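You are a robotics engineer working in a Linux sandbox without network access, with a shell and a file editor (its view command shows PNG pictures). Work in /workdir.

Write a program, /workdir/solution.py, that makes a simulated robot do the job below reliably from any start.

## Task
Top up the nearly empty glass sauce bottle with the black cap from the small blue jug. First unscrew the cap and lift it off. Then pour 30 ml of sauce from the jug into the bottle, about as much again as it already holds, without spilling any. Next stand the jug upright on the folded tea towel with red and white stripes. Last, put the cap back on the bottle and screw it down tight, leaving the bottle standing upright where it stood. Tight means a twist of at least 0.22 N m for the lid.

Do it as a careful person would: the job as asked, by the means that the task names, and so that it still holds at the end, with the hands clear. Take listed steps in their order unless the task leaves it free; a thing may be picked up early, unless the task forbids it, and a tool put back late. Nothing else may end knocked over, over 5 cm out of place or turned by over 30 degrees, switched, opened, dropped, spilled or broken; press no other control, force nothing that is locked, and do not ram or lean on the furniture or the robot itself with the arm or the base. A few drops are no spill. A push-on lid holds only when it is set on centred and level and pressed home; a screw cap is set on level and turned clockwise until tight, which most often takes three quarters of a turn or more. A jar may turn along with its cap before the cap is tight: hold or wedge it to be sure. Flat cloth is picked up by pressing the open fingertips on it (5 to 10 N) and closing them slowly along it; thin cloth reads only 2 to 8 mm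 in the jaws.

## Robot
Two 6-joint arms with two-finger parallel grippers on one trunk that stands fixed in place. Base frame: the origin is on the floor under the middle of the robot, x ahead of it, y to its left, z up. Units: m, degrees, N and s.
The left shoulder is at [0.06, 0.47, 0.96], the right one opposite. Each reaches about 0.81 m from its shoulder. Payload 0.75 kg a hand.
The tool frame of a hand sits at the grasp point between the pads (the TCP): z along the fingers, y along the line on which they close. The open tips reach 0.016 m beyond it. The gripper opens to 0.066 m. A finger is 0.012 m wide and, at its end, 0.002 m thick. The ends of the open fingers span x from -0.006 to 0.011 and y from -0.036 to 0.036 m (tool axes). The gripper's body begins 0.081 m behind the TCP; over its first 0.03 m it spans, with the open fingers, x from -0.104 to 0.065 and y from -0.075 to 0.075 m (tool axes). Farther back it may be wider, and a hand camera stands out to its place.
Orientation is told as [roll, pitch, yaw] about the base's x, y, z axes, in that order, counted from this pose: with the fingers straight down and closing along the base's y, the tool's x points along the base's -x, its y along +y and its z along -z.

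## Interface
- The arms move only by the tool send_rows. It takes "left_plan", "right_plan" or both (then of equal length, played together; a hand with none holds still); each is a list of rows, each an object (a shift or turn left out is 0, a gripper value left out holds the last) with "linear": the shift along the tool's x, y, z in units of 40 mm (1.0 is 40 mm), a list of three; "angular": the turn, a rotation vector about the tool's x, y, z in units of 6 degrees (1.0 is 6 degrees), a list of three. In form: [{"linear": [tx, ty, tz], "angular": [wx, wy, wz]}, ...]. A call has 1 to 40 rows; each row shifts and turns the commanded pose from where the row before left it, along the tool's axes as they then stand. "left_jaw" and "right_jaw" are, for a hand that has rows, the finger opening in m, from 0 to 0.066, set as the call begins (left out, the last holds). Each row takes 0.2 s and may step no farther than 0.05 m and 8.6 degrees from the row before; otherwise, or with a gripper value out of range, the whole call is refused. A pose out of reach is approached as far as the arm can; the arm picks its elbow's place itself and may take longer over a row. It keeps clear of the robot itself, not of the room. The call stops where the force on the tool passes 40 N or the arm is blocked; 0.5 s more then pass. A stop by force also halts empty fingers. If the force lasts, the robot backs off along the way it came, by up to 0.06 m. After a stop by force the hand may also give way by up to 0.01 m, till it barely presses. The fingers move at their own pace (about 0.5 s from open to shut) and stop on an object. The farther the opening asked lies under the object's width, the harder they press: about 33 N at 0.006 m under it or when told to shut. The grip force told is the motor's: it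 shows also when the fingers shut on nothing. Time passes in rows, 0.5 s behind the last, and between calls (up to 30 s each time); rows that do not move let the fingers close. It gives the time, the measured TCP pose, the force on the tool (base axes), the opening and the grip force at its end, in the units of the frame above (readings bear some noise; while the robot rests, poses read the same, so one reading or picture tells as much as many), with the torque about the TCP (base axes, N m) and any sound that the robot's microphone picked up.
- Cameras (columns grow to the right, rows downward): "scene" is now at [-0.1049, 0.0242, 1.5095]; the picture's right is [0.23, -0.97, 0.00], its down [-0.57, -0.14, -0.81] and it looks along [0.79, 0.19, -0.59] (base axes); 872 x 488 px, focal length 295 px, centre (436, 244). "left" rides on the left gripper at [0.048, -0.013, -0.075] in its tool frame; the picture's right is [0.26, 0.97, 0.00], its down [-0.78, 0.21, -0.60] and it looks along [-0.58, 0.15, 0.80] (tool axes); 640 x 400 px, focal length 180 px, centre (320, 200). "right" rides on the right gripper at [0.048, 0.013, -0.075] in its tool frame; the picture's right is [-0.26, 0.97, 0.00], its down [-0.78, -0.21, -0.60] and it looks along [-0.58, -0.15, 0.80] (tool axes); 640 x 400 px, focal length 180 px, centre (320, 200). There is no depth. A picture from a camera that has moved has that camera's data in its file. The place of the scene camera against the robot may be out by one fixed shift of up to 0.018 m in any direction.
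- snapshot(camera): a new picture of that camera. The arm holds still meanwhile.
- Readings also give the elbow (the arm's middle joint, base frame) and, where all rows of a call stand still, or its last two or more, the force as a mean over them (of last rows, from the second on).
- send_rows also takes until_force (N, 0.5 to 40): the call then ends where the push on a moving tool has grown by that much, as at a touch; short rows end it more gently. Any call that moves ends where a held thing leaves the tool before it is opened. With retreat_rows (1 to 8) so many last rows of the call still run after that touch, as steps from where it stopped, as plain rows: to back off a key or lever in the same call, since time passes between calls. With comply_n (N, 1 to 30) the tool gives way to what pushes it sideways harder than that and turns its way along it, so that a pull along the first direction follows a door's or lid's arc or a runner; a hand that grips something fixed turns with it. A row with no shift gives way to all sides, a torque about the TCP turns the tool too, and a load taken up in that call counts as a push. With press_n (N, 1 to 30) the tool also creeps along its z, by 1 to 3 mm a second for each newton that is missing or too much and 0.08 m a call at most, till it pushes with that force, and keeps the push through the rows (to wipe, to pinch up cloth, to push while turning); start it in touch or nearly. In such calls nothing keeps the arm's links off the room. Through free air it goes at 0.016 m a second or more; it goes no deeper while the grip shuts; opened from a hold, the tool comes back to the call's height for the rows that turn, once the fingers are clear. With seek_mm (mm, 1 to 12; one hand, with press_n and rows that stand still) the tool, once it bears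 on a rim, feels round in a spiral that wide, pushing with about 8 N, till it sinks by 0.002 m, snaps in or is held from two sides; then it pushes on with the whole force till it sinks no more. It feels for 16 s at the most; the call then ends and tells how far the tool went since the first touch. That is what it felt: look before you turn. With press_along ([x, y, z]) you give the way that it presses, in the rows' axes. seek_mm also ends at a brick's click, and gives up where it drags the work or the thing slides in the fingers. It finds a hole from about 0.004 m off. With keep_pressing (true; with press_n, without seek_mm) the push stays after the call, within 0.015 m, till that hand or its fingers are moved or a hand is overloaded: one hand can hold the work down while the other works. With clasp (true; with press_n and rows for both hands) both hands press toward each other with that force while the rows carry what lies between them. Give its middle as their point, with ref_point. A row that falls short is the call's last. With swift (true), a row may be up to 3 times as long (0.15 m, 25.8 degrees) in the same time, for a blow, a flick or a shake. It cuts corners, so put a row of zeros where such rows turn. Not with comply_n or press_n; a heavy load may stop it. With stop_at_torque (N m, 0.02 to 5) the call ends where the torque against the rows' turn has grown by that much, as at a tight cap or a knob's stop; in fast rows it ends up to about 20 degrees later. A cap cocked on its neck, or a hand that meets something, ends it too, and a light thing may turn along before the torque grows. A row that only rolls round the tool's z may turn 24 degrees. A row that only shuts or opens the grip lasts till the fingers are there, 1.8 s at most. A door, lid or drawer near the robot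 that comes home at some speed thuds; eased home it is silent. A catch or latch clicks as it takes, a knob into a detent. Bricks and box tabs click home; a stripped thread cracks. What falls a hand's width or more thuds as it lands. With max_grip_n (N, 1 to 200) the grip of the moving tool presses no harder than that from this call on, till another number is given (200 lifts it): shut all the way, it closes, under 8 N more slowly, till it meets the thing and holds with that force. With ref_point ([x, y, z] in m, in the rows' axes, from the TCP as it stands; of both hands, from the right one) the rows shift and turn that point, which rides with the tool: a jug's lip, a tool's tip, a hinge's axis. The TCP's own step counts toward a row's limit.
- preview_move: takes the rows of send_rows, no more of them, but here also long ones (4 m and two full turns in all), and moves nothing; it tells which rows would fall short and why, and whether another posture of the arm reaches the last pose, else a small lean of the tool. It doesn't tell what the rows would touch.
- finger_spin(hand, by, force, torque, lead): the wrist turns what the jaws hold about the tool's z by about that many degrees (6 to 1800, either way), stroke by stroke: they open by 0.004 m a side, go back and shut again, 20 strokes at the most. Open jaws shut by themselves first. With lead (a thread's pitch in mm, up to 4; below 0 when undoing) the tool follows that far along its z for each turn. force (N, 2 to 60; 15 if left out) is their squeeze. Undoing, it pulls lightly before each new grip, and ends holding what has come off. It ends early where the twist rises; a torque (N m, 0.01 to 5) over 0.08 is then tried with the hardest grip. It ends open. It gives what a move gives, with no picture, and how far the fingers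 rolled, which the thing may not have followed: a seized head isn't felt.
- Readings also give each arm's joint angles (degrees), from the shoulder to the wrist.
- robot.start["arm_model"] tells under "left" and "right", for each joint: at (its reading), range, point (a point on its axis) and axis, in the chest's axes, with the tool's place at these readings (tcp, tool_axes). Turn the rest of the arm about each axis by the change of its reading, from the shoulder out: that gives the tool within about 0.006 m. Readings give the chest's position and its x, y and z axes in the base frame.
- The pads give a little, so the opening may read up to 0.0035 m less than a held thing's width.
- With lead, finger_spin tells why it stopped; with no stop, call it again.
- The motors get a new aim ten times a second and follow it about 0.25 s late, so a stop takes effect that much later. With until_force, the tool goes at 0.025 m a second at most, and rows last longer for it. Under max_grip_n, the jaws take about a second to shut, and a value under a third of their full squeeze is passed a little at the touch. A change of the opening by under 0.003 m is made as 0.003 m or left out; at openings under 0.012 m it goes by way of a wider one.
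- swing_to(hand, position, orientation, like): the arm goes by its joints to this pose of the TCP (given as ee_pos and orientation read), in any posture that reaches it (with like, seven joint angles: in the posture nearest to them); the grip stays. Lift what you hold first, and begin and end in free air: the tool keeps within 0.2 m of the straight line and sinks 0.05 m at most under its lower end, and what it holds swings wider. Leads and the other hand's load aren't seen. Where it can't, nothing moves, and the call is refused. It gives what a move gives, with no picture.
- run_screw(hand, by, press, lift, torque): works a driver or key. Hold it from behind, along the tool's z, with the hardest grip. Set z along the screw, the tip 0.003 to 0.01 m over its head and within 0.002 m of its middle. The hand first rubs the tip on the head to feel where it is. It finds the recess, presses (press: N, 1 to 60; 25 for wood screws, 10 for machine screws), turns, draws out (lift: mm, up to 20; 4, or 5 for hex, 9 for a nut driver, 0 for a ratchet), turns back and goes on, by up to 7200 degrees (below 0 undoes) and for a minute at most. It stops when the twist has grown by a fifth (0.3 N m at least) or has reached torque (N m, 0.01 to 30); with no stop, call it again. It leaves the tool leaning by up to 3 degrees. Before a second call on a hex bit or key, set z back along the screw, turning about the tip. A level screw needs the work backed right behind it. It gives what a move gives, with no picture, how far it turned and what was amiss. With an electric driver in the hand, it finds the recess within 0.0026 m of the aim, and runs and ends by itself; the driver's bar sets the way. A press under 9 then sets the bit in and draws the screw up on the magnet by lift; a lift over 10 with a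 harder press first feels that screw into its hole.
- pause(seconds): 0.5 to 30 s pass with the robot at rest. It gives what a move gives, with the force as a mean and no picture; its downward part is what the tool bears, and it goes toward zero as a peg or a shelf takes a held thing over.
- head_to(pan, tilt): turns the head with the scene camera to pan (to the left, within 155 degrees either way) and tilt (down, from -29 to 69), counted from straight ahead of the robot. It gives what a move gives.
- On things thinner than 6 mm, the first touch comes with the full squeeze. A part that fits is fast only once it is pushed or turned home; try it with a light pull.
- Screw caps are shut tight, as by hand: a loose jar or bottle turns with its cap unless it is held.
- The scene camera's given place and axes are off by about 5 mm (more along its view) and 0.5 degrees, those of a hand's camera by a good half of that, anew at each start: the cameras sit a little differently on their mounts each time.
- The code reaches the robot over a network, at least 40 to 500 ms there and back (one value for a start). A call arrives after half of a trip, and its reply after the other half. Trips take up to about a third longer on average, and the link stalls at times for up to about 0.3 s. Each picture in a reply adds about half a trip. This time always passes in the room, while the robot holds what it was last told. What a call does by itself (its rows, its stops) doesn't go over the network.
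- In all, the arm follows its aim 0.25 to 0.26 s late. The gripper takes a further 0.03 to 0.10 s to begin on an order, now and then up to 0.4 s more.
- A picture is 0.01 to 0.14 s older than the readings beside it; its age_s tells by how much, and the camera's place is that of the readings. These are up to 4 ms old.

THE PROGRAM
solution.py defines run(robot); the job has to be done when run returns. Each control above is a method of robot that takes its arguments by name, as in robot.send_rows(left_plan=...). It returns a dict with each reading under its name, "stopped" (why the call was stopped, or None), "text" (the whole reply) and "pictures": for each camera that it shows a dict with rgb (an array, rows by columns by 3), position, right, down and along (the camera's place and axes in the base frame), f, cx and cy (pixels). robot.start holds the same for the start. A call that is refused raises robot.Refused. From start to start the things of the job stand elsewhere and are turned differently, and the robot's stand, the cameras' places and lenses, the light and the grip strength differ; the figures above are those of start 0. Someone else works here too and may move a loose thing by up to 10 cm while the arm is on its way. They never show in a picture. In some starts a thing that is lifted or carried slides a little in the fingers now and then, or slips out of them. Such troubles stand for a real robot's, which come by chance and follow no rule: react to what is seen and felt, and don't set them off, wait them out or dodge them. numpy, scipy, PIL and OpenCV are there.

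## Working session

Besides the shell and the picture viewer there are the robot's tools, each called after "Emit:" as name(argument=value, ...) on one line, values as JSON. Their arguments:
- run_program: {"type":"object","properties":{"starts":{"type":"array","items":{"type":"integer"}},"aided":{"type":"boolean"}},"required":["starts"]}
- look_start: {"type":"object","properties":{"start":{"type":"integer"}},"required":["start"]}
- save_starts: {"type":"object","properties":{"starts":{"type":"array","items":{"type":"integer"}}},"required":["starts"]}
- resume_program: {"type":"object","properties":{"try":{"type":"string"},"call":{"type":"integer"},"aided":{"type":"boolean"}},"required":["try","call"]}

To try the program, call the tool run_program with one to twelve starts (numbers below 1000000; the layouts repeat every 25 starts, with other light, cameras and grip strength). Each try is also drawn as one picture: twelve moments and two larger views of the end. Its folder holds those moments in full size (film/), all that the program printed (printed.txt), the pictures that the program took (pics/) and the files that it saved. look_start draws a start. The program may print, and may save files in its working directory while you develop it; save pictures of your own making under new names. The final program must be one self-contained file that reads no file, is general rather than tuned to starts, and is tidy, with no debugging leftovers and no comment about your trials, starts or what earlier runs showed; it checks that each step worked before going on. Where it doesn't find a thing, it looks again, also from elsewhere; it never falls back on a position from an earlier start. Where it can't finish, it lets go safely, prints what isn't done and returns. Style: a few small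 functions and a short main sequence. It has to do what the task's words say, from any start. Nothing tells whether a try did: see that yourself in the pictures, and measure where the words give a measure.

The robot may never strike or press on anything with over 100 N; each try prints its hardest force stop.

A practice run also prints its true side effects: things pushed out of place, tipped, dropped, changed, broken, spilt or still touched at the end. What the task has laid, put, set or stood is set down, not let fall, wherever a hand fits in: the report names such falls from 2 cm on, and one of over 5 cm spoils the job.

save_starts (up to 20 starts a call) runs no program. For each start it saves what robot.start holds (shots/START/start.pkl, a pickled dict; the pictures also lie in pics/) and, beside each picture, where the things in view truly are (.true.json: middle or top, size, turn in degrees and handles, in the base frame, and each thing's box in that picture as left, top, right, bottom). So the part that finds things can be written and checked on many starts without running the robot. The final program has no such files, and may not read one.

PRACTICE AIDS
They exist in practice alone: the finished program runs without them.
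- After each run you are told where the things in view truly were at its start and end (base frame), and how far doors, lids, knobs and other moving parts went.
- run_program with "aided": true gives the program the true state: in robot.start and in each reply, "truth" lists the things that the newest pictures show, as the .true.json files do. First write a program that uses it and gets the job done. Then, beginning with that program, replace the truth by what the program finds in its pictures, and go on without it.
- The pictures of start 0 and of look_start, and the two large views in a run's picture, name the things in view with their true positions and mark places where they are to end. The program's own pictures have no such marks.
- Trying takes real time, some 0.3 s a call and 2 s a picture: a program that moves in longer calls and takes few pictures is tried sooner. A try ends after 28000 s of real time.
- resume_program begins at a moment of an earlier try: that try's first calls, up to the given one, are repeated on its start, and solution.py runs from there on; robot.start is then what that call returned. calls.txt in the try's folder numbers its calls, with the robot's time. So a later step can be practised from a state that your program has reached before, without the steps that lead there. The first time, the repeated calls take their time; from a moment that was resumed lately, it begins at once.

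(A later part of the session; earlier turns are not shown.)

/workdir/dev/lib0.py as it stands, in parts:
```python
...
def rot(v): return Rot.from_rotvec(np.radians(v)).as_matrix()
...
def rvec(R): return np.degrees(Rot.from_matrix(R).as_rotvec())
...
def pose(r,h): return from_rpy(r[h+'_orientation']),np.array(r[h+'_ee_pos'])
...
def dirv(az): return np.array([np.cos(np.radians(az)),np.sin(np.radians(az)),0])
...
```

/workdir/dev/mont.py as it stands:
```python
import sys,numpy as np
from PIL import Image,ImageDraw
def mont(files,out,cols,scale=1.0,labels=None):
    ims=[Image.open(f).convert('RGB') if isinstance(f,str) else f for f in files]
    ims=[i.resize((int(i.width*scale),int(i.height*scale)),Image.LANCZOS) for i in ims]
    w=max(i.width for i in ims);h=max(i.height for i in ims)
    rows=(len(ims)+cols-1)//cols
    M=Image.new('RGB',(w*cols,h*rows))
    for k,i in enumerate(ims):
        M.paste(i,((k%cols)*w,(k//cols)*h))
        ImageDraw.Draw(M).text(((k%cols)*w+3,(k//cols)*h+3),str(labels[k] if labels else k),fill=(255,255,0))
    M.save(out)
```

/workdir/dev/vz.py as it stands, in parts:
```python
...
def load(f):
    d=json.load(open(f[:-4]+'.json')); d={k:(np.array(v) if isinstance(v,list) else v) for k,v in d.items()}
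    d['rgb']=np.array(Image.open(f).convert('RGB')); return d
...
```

```bash
cd /workdir/dev; ls ../shots/0 ../shots/0/pics; python - <<'EOF'
import json
d=json.load(open('../shots/0/pics/000_scene.true.json'))
print(json.dumps(d)[:2500])
EOF
```

```text
../shots/0:
pics
start.pkl

../shots/0/pics:
000_left.json
000_left.png
000_left.true.json
000_right.json
000_right.png
000_right.true.json
000_scene.json
000_scene.png
000_scene.true.json
{"time_s": 0.0, "things": [{"name": "hot sauce bottle", "centre": [0.542, 0.097, 0.999], "size": [0.048, 0.048, 0.168], "yaw": 124.0, "tilt": 0, "foot_top_z": [0.915, 1.083], "box": [455, 240, 473, 288]}, {"name": "cream jug", "centre": [0.482, 0.187, 0.965], "size": [0.115, 0.075, 0.1], "yaw": 180.0, "tilt": 0, "foot_top_z": [0.915, 1.015], "handles": [[0.429, 0.187, 0.979]], "box": [416, 252, 443, 294]}, {"name": "folded tea towel", "centre": [0.366, -0.09, 0.923], "size": [0.166, 0.216, 0.017], "yaw": 151.0, "tilt": 0, "foot_top_z": [0.915, 0.932], "box": [474, 303, 586, 400]}, {"name": "lid", "centre": [0.542, 0.097, 1.078], "size": [0.03, 0.03, 0.016], "yaw": 124.0, "tilt": 0, "foot_top_z": [1.07, 1.086], "box": [460, 232, 472, 243]}, {"name": "empty seltzer can", "centre": [0.368, 0.485, 0.976], "size": [0.066, 0.066, 0.122], "yaw": -90.0, "tilt": 0, "foot_top_z": [0.915, 1.037], "box": [288, 262, 323, 310]}, {"name": "empty seltzer can", "centre": [0.368, 0.4, 0.976], "size": [0.066, 0.066, 0.122], "yaw": -90.0, "tilt": 0, "foot_top_z": [0.915, 1.037], "box": [319, 267, 352, 316]}, {"name": "empty seltzer can", "centre": [0.368, 0.57, 0.976], "size": [0.066, 0.066, 0.122], "yaw": -90.0, "tilt": 0, "foot_top_z": [0.915, 1.037], "box": [259, 257, 295, 304]}, {"name": "date stamp", "centre": [0.378, 0.247, 0.954], "size": [0.062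, 0.032, 0.078], "yaw": -90.0, "tilt": 0, "foot_top_z": [0.915, 0.993], "handles": [[0.378, 0.247, 0.973]], "box": [381, 290, 409, 322]}, {"name": "can crusher ram", "centre": [0.628, 0.45, 1.134], "moves": "slides", "axis": [0.0, 0.0, -1.0], "now": -0.0, "shut_open": [0.0, 0.126], "box": [338, 128, 372, 212]}, {"name": "label card", "centre": [0.538, 0.277, 0.916], "size": [0.127, 0.076, 0.002], "yaw": 0.0, "tilt": 0, "foot_top_z": [0.915, 0.917], "box": [385, 259, 419, 290]}, {"name": "can crusher lever", "centre": [0.675, 0.406, 1.301], "handles": [[0.695, 0.405, 1.414]], "moves": "turns", "axis": [0.0, -1.0, 0.0], "pivot": [0.648, 0.405, 1.143], "now": -0.0, "shut_open": [0.0, 115.0], "box": [358, 60, 376, 192]}]}
```

```bash
cd /workdir/dev; cat > layouts.py <<'EOF'
from lib0 import *
from PIL import Image,ImageDraw
from mont import mont
def T(s):
    return json.load(open(f'../shots/{s}/pics/000_scene.true.json'))['things']
def layout(s):
    t=T(s); g=lambda n:[x for x in t if x['name']==n]
    L=dict(bottle=g('hot sauce bottle')[0],jug=g('cream jug')[0],towel=g('folded tea towel')[0],stamp=g('date stamp'),cans=g('empty seltzer can'),ram=g('can crusher ram'),other=[x for x in t if x['name'] not in('hot sauce bottle','cream jug','folded tea towel','date stamp','empty seltzer can','lid','can crusher ram','can crusher lever','label card')])
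    return L
if __name__=='__main__':
  ims=[]
  for s in range(25):
    L=layout(s); im=Image.new('RGB',(340,200),'white'); d=ImageDraw.Draw(im)
    f=lambda x,y:((.65-y)*310,(.85-x)*310)
    def circ(c,r,col): a,b=f(*c[:2]); d.ellipse([a-r*310,b-r*310,a+r*310,b+r*310],fill=col)
    def box(c,sz,yaw,col):
        d.polygon([f(*(np.array(c)+rot([0,0,yaw])@[a*sz[0]/2,b*sz[1]/2,0])[:2]) for a,b in((1,1),(1,-1),(-1,-1),(-1,1))],fill=col)
    for x in np.arange(.3,.85,.1): d.line([f(x,.7),f(x,-.5)],fill=(230,230,230))
    for y in np.arange(-.4,.7,.1): d.line([f(.2,y),f(.9,y)],fill=(230,230,230) if abs(y)>.01 else (150,150,150))
    box(L['towel']['centre'],L['towel']['size'],L['towel']['yaw'],(255,150,150))
    circ(L['bottle']['centre'],.024,(160,0,0)); j=L['jug']; circ(j['centre'],.037,'blue'); circ(np.array(j['centre'])+.06*dirv(j['yaw']),.013,'blue')
    b=L['bottle']; circ(np.array(b['centre'])+.028*dirv(b['yaw']),.007,'green')
    for x in L['stamp']: box(x['centre'],x['size'],x['yaw'],'black')
    for x in L['cans']: circ(x['centre'],.033,'orange')
    for x in L['ram']:
        circ(x['centre'],.05,'cyan')
        for k in range(3): box([x['centre'][0]+.072,x['centre'][1]-.4-.115*k,0],[.095,.095],0,'gray')
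    for x in L['other']: print(s,x['name'],x['centre'],x.get('size'))
    ims.append(im)
  mont(ims,'/tmp/a.png',5)
EOF
python layouts.py | head -30
```

```text
2 dirty plate [0.458, 0.78, 0.927] [0.25, 0.25, 0.024]
4 dirty plate [0.458, 0.78, 0.927] [0.25, 0.25, 0.024]
10 dirty plate [0.458, 0.68, 0.927] [0.25, 0.25, 0.024]
10 empty carton [0.7, -0.33, 1.032] [0.095, 0.095, 0.235]
12 dirty plate [0.458, 0.78, 0.927] [0.25, 0.25, 0.024]
14 dirty plate [0.458, 0.78, 0.927] [0.25, 0.25, 0.024]
18 dirty plate [0.458, 0.78, 0.927] [0.25, 0.25, 0.024]
24 dirty plate [0.458, 0.78, 0.927] [0.25, 0.25, 0.024]
```

View /tmp/a.png

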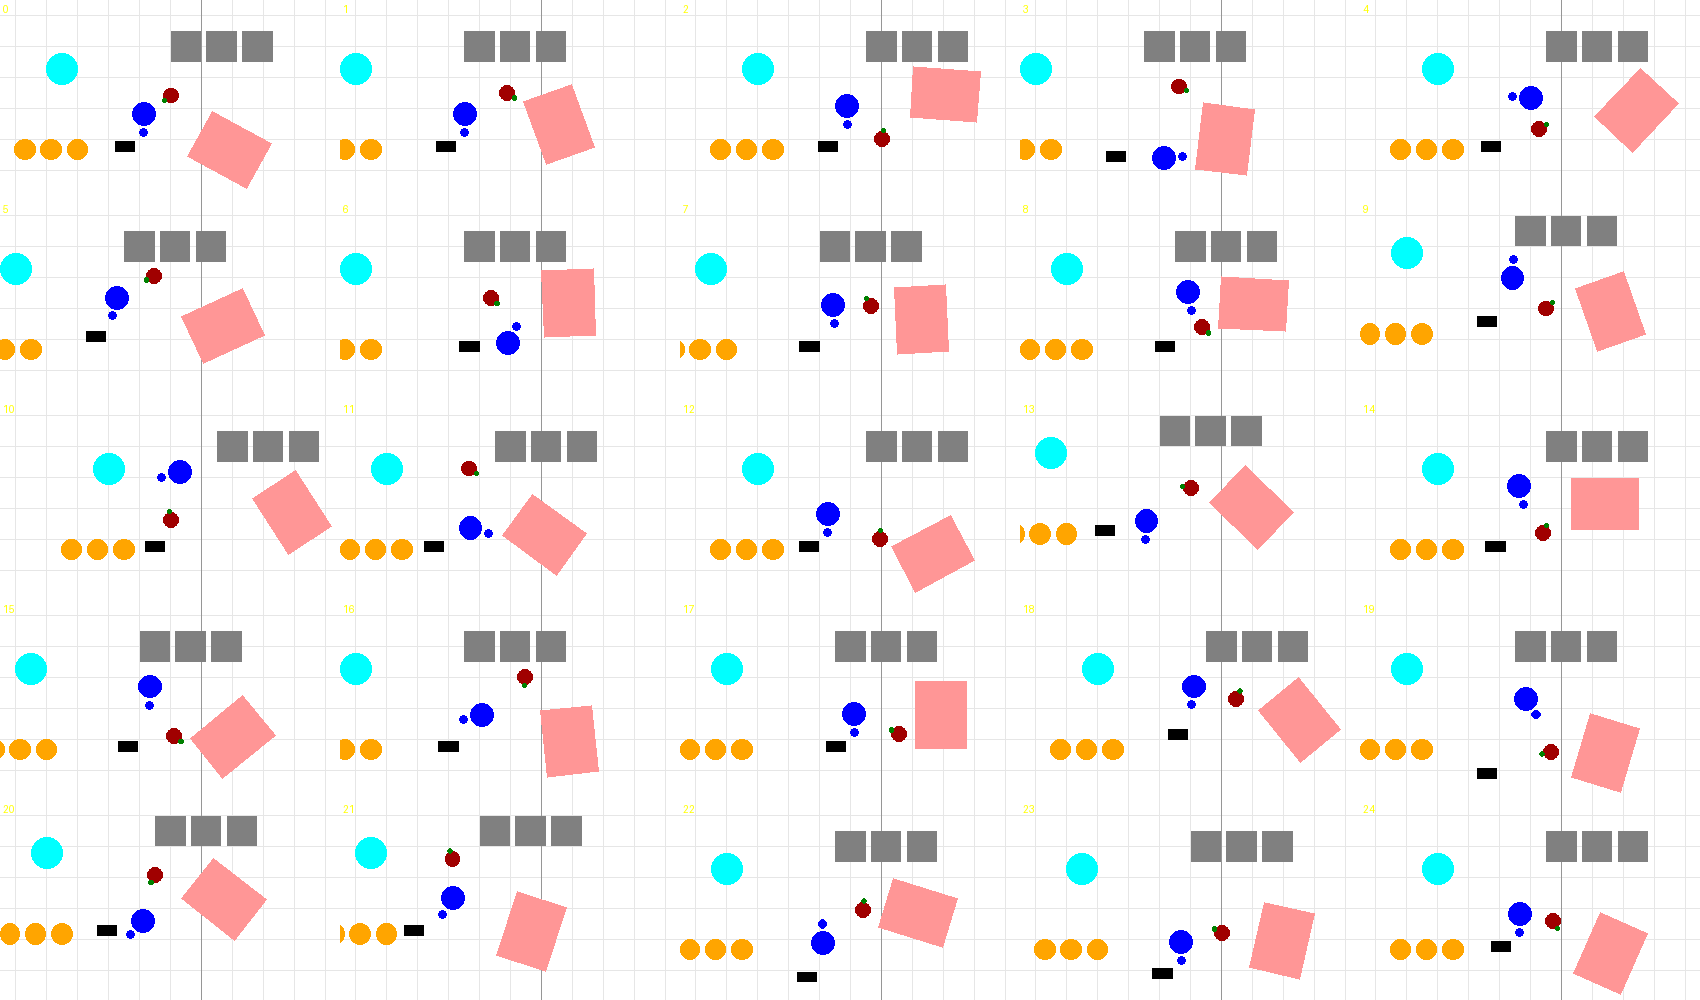

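```bash
cd /workdir/dev; for d in ../runs/00[3-8]*; do echo $d $(ls $d/pics/*.png | xargs -n1 basename | tr '\n' ' '); done; cat e2.py e3.py | cut -c1-220
```

```text
../runs/003_start3 000_left.png 000_right.png 000_scene.png 002_left.png 004_left.png 008_left.png 010_left.png 017_right.png 020_right.png 021_scene.png
../runs/004_start7 000_left.png 000_right.png 000_scene.png 003_right.png 006_right.png 010_right.png 013_right.png 015_right.png
../runs/005_start19 000_left.png 000_right.png 000_scene.png 004_right.png 008_right.png 011_right.png 015_right.png 018_right.png 021_right.png 025_right.png 028_right.png 031_right.png 035_right.png
../runs/005_start28 000_left.png 000_right.png 000_scene.png 004_right.png 008_right.png 011_right.png 015_right.png 022_left.png 026_left.png 029_left.png 033_left.png 036_left.png 040_left.png
../runs/005_start3 000_left.png 000_right.png 000_scene.png 005_right.png 008_right.png 012_right.png 015_right.png 023_left.png 027_left.png 031_left.png 035_left.png 038_left.png 042_left.png
../runs/006_start28 000_left.png 000_right.png 000_scene.png 004_right.png
../runs/006_start3 000_left.png 000_right.png 000_scene.png 005_right.png
../runs/007_start28 000_left.png 000_right.png 000_scene.png 004_right.png 007_right.png 010_right.png 021_right.png 023_right.png 026_right.png 029_right.png
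../runs/007_start3 000_left.png 000_right.png 000_scene.png 005_right.png 008_right.png 012_right.png 023_right.png 025_right.png 029_right.png 031_right.png
../runs/008_start0 000_left.png 000_right.png 000_scene.png 004_left.png 008_left.png 017_left.png 038_right.png 040_right.png
../runs/008_start6 000_left.png 000_right.png 000_scene.png 004_left.png 008_left.png 016_left.png 040_right.png 043_right.png 047_right.png 050_right.png 052_right.png 056_right.png 059_right.png 062_right.png
def run(robot):
    L=Arm(robot,'left');Rr=Arm(robot,'right')
    def qe(A):
        q=np.delete(A.last[A.h+'_joint angles'],2); qs=ik(A.h,A.R,A.p); qc=min(qs,key=lambda a:np.abs(a-q).sum())
        print('    qerr',(q-qc).round(1))
    L.rep=lambda t:(Arm.rep(L,t),qe(L))
    L.swing(aim(-90,90,0),[.3,.17,1.15])
    Rr.swing(aim(90,20,0),[.3,-.03,1.17]); robot.snapshot(camera='right')
    L.go(aim(-90,90,90)); robot.snapshot(camera='right')
    L.go(aim(-90,90,-60)); L.go(aim(-90,90,-90)); robot.snapshot(camera='right')
    L.go(aim(-90,90,-170)); robot.snapshot(camera='right')
    L.go(aim(-90,90,-90),jaw=0.03); robot.snapshot(camera='right')
    Rr.go(p=[.3,-.2,1.17])
    L.go(aim(-45,50,0),[.42,.11,1.16])
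    for d in [(0,0,.01)]*4+[(0,0,0)]+[(0,0,-.01)]*4+[(.005,.005,0)]*3+[(-.005,-.005,0)]*3+[(.005,-.005,0)]*3+[(-.005,.005,0)]*3:
        L.go(p=L.p+d)
    L.last=robot.pause(seconds=5);L.rep('pause')
    L.last=robot.pause(seconds=20);L.rep('pause')
    for a in (2,2,2,-2,-2,-2):
        L.go(L.R@rot([0,a,0]))
def run(robot):
    L=Arm(robot,'left');Rr=Arm(robot,'right')
    J=np.array(thing(robot.start,'cream jug')['centre']);B=np.array(thing(robot.start,'hot sauce bottle')['centre'])
    def view(A,T,az,el,dist,pit=None,roll=0,swing=False):
        # camera at dist from T, looking along az, el
        R=aim(az,el+45 if pit is None else pit,roll); d=dirv(az)*np.cos(np.radians(el))-[0,0,np.sin(np.radians(el))]
        p=T-d*dist-R@CAMP[A.h]
        if not ik(A.h,R,p): print('no',az,el); return
        if swing: A.swing(R,p+[0,0,.1])
        settle(A,R,p,n=1); robot.snapshot(camera=A.h)
    if J[0]<.4:
        view(Rr,J,70,10,.2,swing=True)
        for az,el in ((50,10),(30,5),(15,0),(10,-5)): view(Rr,J,az,el,.18,pit=40)
        view(Rr,J,20,25,.19);view(Rr,J,50,35,.19)
        settle(Rr,aim(60,70),[.3,-.2,1.2],n=1)
        view(L,J,-45,50,.2,swing=True); view(L,J,-45,80,.18,pit=105);view(L,J,-45,88,.16,pit=100);view(L,J,-90,60,.19);view(L,J,-90,40,.2);view(L,J,-20,40,.2)
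    else:
        view(Rr,B,70,10,.2,swing=True)
        for az,el in ((70,-5),(50,-5),(30,-5),(10,-5),(10,20),(40,20),(70,20)): view(Rr,B,az,el,.17,pit=35+el)
        view(Rr,B+[0,0,.07],50,0,.14,pit=45)
        view(Rr,B+[0,0,.07],50,30,.14,pit=75)
```

```bash
cd /workdir/dev; python -c "
from mont import mont
from PIL import Image
import glob
f=sorted(glob.glob('../runs/005_start19/pics/*_right.png'))[1:]
mont([Image.open(x).rotate(180).crop((210,40,450,360)) for x in f],'/tmp/a.png',5,1.5,[x[-26:] for x in f])
f=sorted(glob.glob('../runs/004_start7/pics/*_right.png'))[1:]
mont([Image.open(x).rotate(180) for x in f],'/tmp/b.png',2,1.2,[x[-26:] for x in f])
"
```

```text
(no output)
```

View /tmp/a.png

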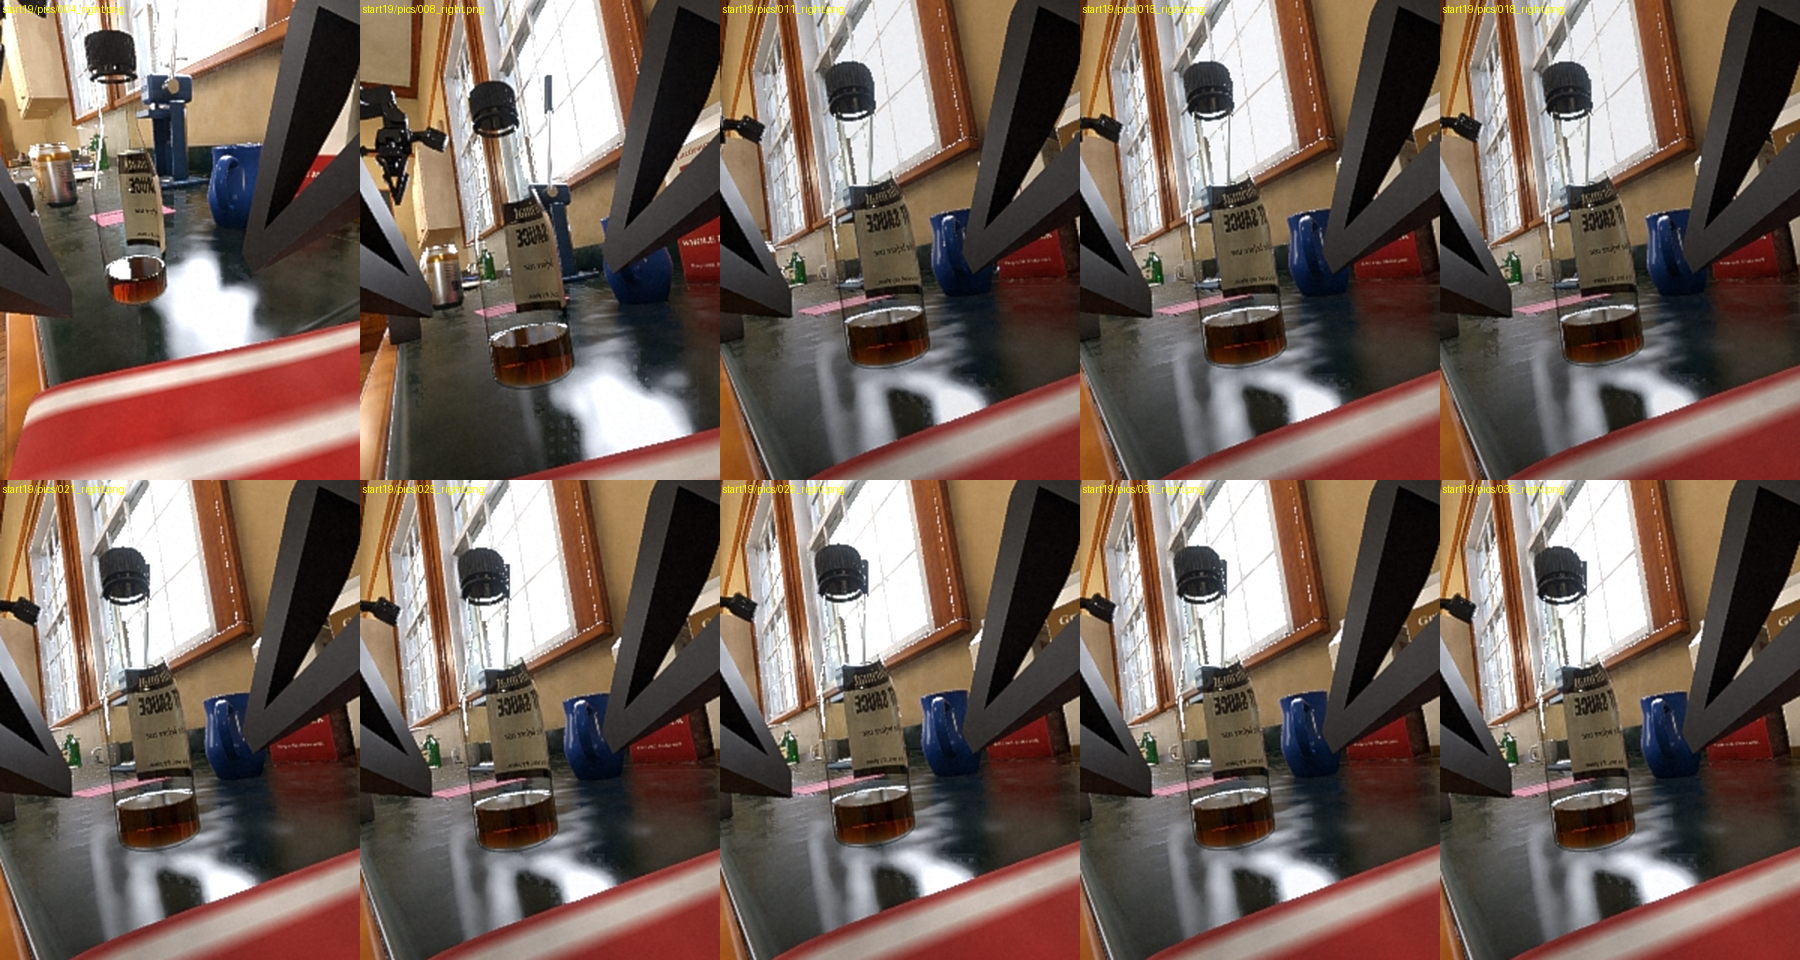

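View /tmp/b.png

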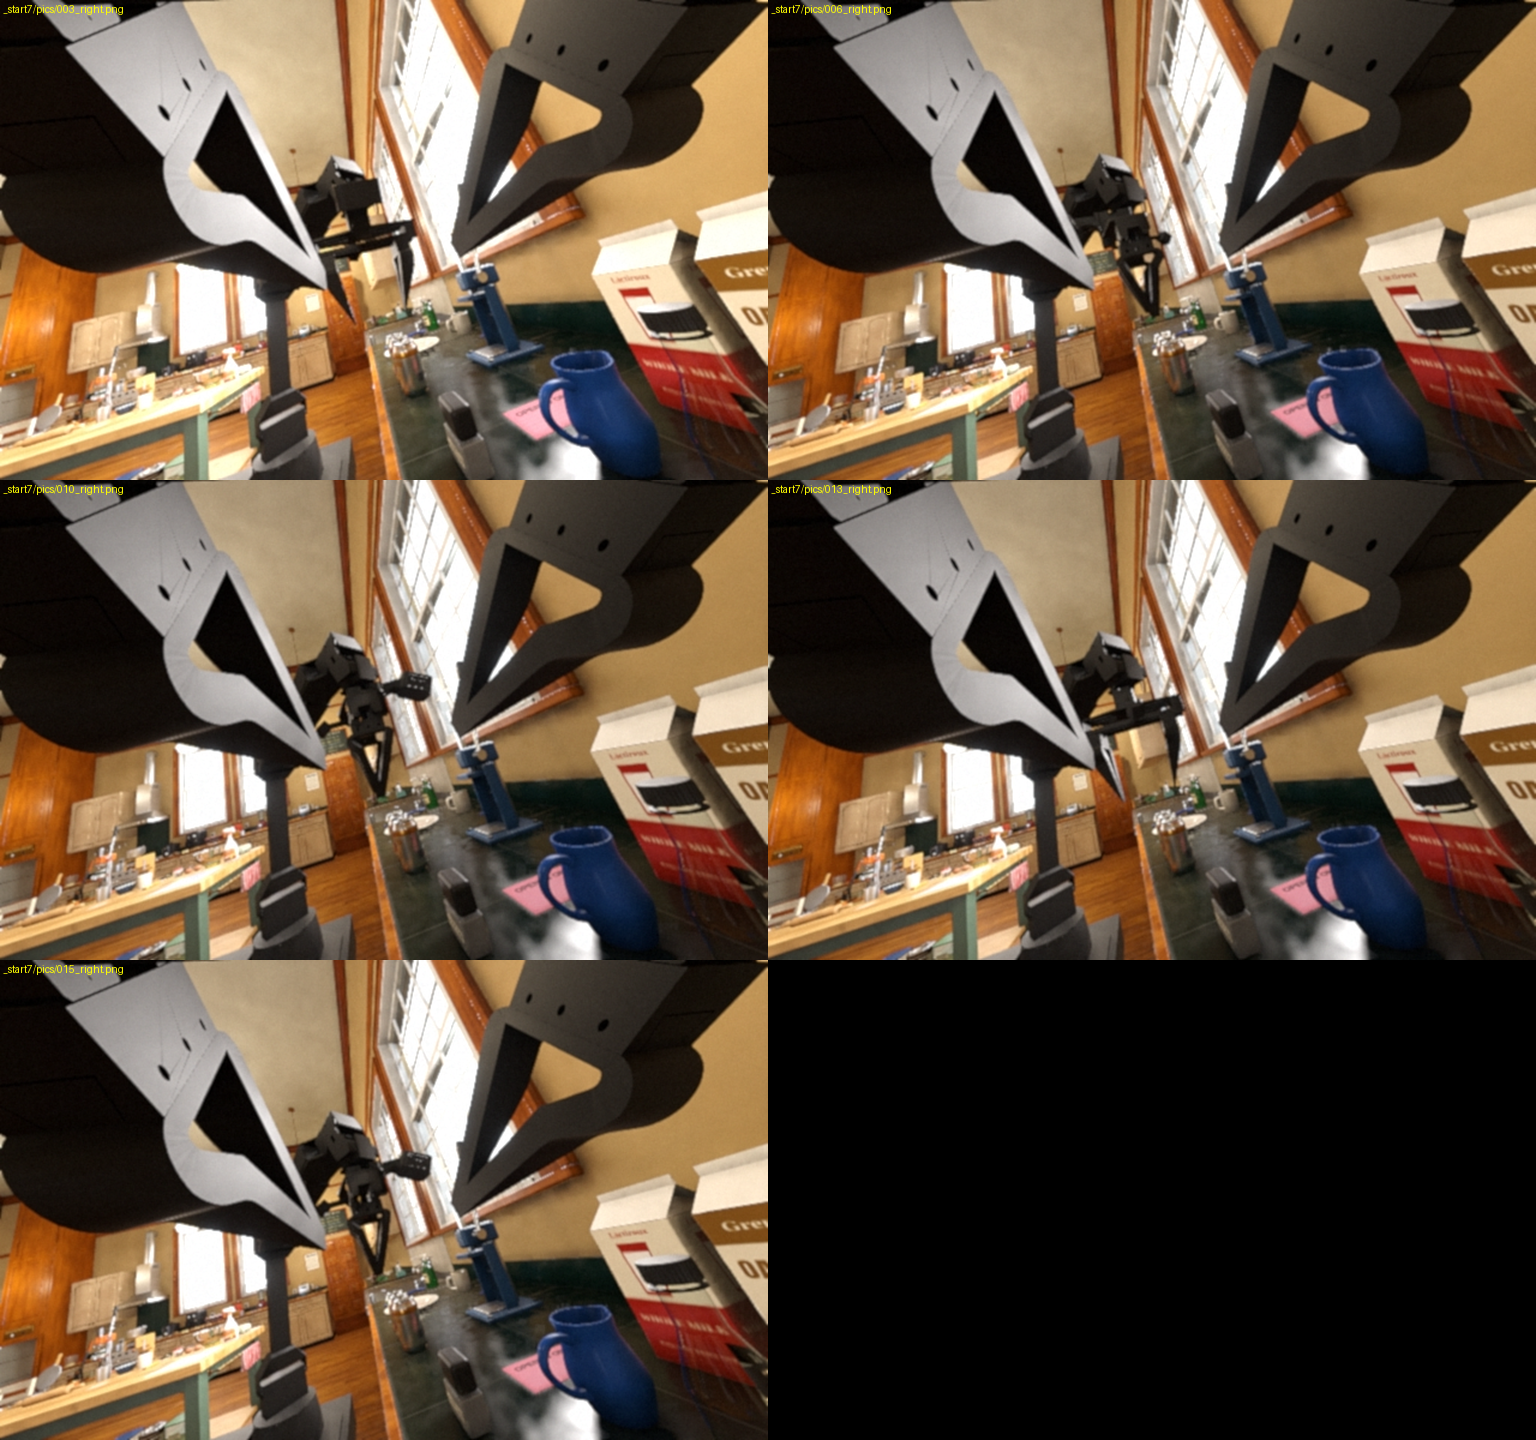

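```bash
cd /workdir/dev; cat > zoom.py <<'EOF'
from PIL import Image,ImageDraw
import numpy as np
def zoom(f,box,k=4,gamma=.6,step=20):
    im=Image.open(f).convert('RGB') if isinstance(f,str) else Image.fromarray(f)
    a=(255*(np.array(im)/255.)**gamma).astype(np.uint8)
    im=Image.fromarray(a).crop(box).resize(((box[2]-box[0])*k,(box[3]-box[1])*k),Image.BICUBIC); d=ImageDraw.Draw(im)
    if step:
      for x in range(-(-box[0]//step)*step,box[2],step):
        d.text(((x-box[0])*k+1,0),str(x),fill=(0,255,0))
        for y in range(-(-box[1]//step)*step,box[3],step):
            X,Y=(x-box[0])*k,(y-box[1])*k; d.line([X-3,Y,X+3,Y],fill=(0,255,0)); d.line([X,Y-3,X,Y+3],fill=(0,255,0))
      for y in range(-(-box[1]//step)*step,box[3],step): d.text((0,(y-box[1])*k),str(y),fill=(0,255,0))
    return im
EOF
python -c "
from zoom import zoom
zoom('../runs/004_start7/pics/003_right.png',(0,140,640,400),3).save('/tmp/a.png')"
```

```text
(no output)
```

View /tmp/a.png

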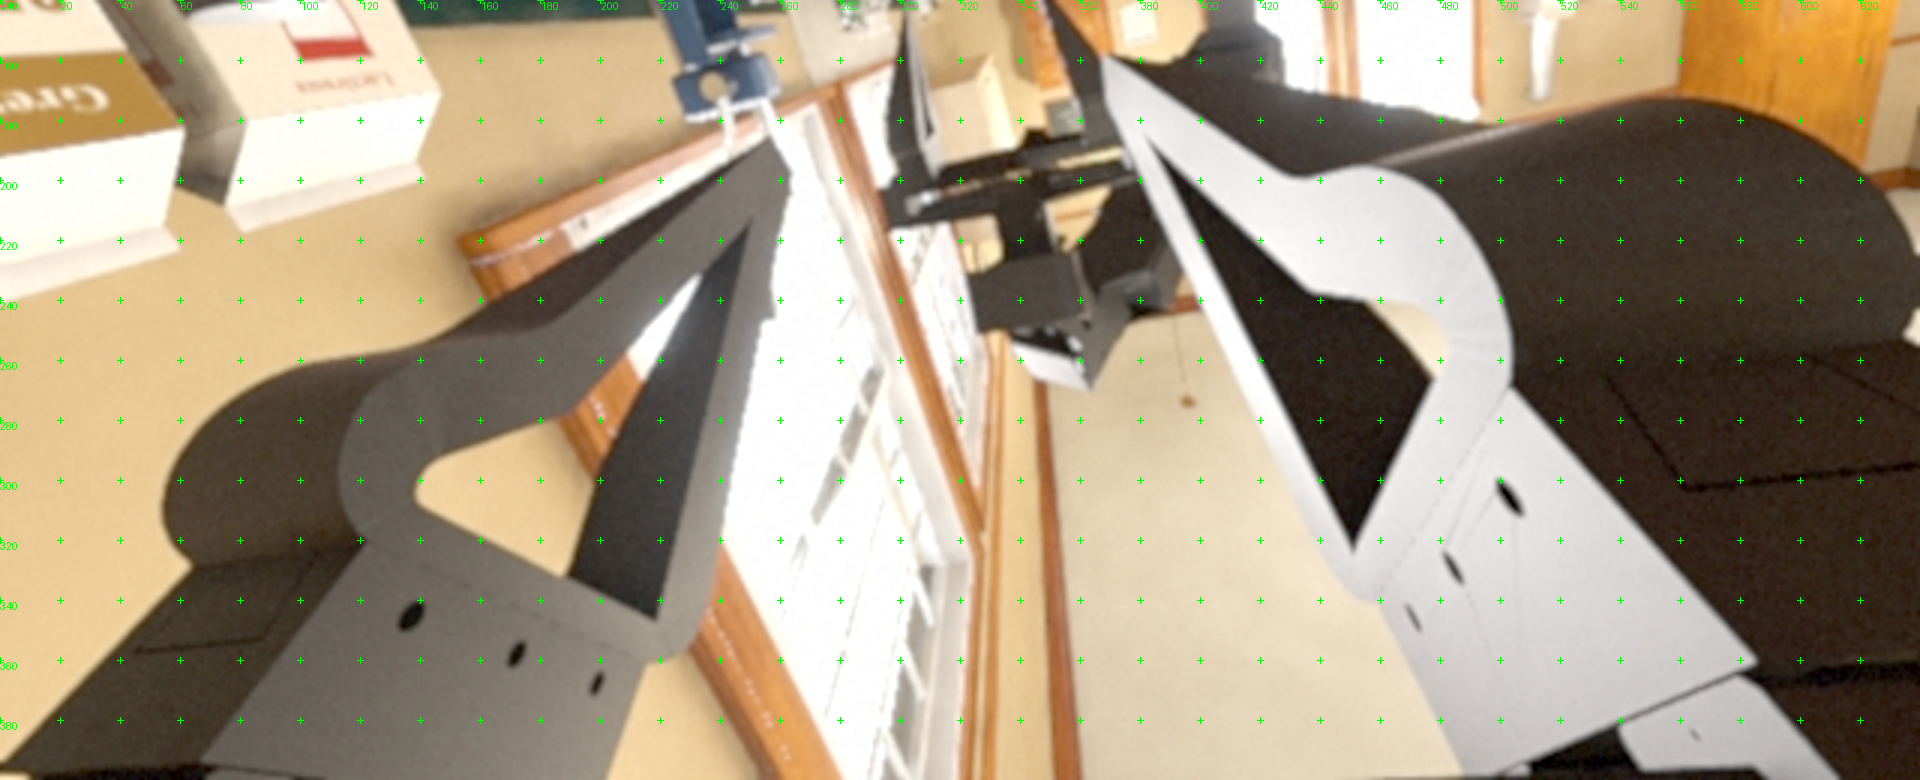

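```bash
cd /workdir/dev; cat > fing.py <<'EOF'
from lib0 import *
from scipy.optimize import least_squares
for h in ('left','right'):
    P=[];W=[];F=[]
    for s in range(40):
        st=pickle.load(open(f'../shots/{s}/start.pkl','rb')); R,p=pose(st,h); c=st['pictures'][h]
        P.append(R.T@(np.array(c['position'])-p)); W.append(rvec(R.T@np.array([c['right'],c['down'],c['along']]).T)); F.append(c['f'])
    print(h,np.mean(P,0).round(5),np.std(P,0).round(5),np.mean(W,0).round(2),np.std(W,0).round(2),np.mean(F),np.std(F),c['cx'],c['cy'])
Rc=rot(np.mean(W,0));pc=np.mean(P,0);f=np.mean(F); print(Rc.T.round(4))
pts={'tip+':(255.5,186,368,158.5),'tip-':(263.5,199,369,175),'apex':(251,212,381,184),'holeback':(219,347,451,325),'s1':(137,345,503,306),'s2':(172,358,484.5,329.5),'s3':(199,368,471,346),'kink':(180,250,433,200),'base':(122,321,503,269),'back':(68,394,586,361),'hk':(188,279,438,238),'bulge':(125,272,462,196),'farback':(228,357,456,340)}
def pr(X): v=Rc.T@(X-pc); return np.array([320,200])+f*v[:2]/v[2]
for k,u in pts.items():
    r=least_squares(lambda x:np.r_[pr(x*[1,-1,1]/1000),pr(x/1000)]-u,[0,33,0.]); print(k,r.x.round(1),r.fun.round(1))
EOF
python fing.py
```

```text
left [ 0.04821 -0.0128  -0.07474] [0.00018 0.00018 0.00014] [-31.14 -23.99  72.45] [0.06 0.07 0.05] 180.2 0.0 320.0 200.0
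right [ 0.04821  0.01281 -0.07461] [0.0004  0.00033 0.00014] [-25.67 -33.38 100.81] [0.07 0.06 0.05] 180.2 0.0 320.0 200.0
[[-2.563e-01  9.666e-01  2.000e-04]
 [-7.757e-01 -2.055e-01 -5.967e-01]
 [-5.767e-01 -1.531e-01  8.025e-01]]
tip+ [ 16.8  23.  -11.6] [-0.1 -0.3  0.1  0.3]
tip- [  9.9  22.6 -11.8] [-0.  -0.1  0.   0.1]
apex [ 11.   24.8 -21.1] [-0. -0.  0.  0.]
holeback [ -3.3  28.9 -59.3] [-0.  -0.4  0.   0.3]
s1 [ 17.7  29.4 -64. ] [-0.1 -0.9  0.1  0.6]
s2 [  9.2  29.3 -64. ] [-0.1 -1.   0.1  0.7]
s3 [  0.8  29.1 -64.1] [-0.1 -1.1  0.1  0.8]
kink [ 23.   28.3 -47.3] [-0.1 -0.6  0.1  0.5]
base [ 22.9  29.5 -61.9] [-0.2 -1.4  0.1  1. ]
back [ 22.4  29.8 -70.5] [-0.1 -2.2  0.1  1.4]
hk [ 17.2  27.7 -51.5] [-0.  -0.2  0.   0.2]
bulge [ 30.4  26.7 -56.5] [-1.3 -7.   1.   5.2]
farback [-11.4  31.  -59.8] [ 0.1  0.7 -0.  -0.6]
```

```bash
cd /workdir/dev; python -c "
from mont import mont
from PIL import Image
import numpy as np
f=[f'../shots/{s}/pics/000_{h}.png' for s in (0,3,9,14,22,31) for h in ('left','right')]
mont([Image.fromarray((255*(np.array(Image.open(x).convert('RGB'))/255.)**.6).astype(np.uint8)) for x in f],'/tmp/a.png',4,.7)"
```

```text
(no output)
```

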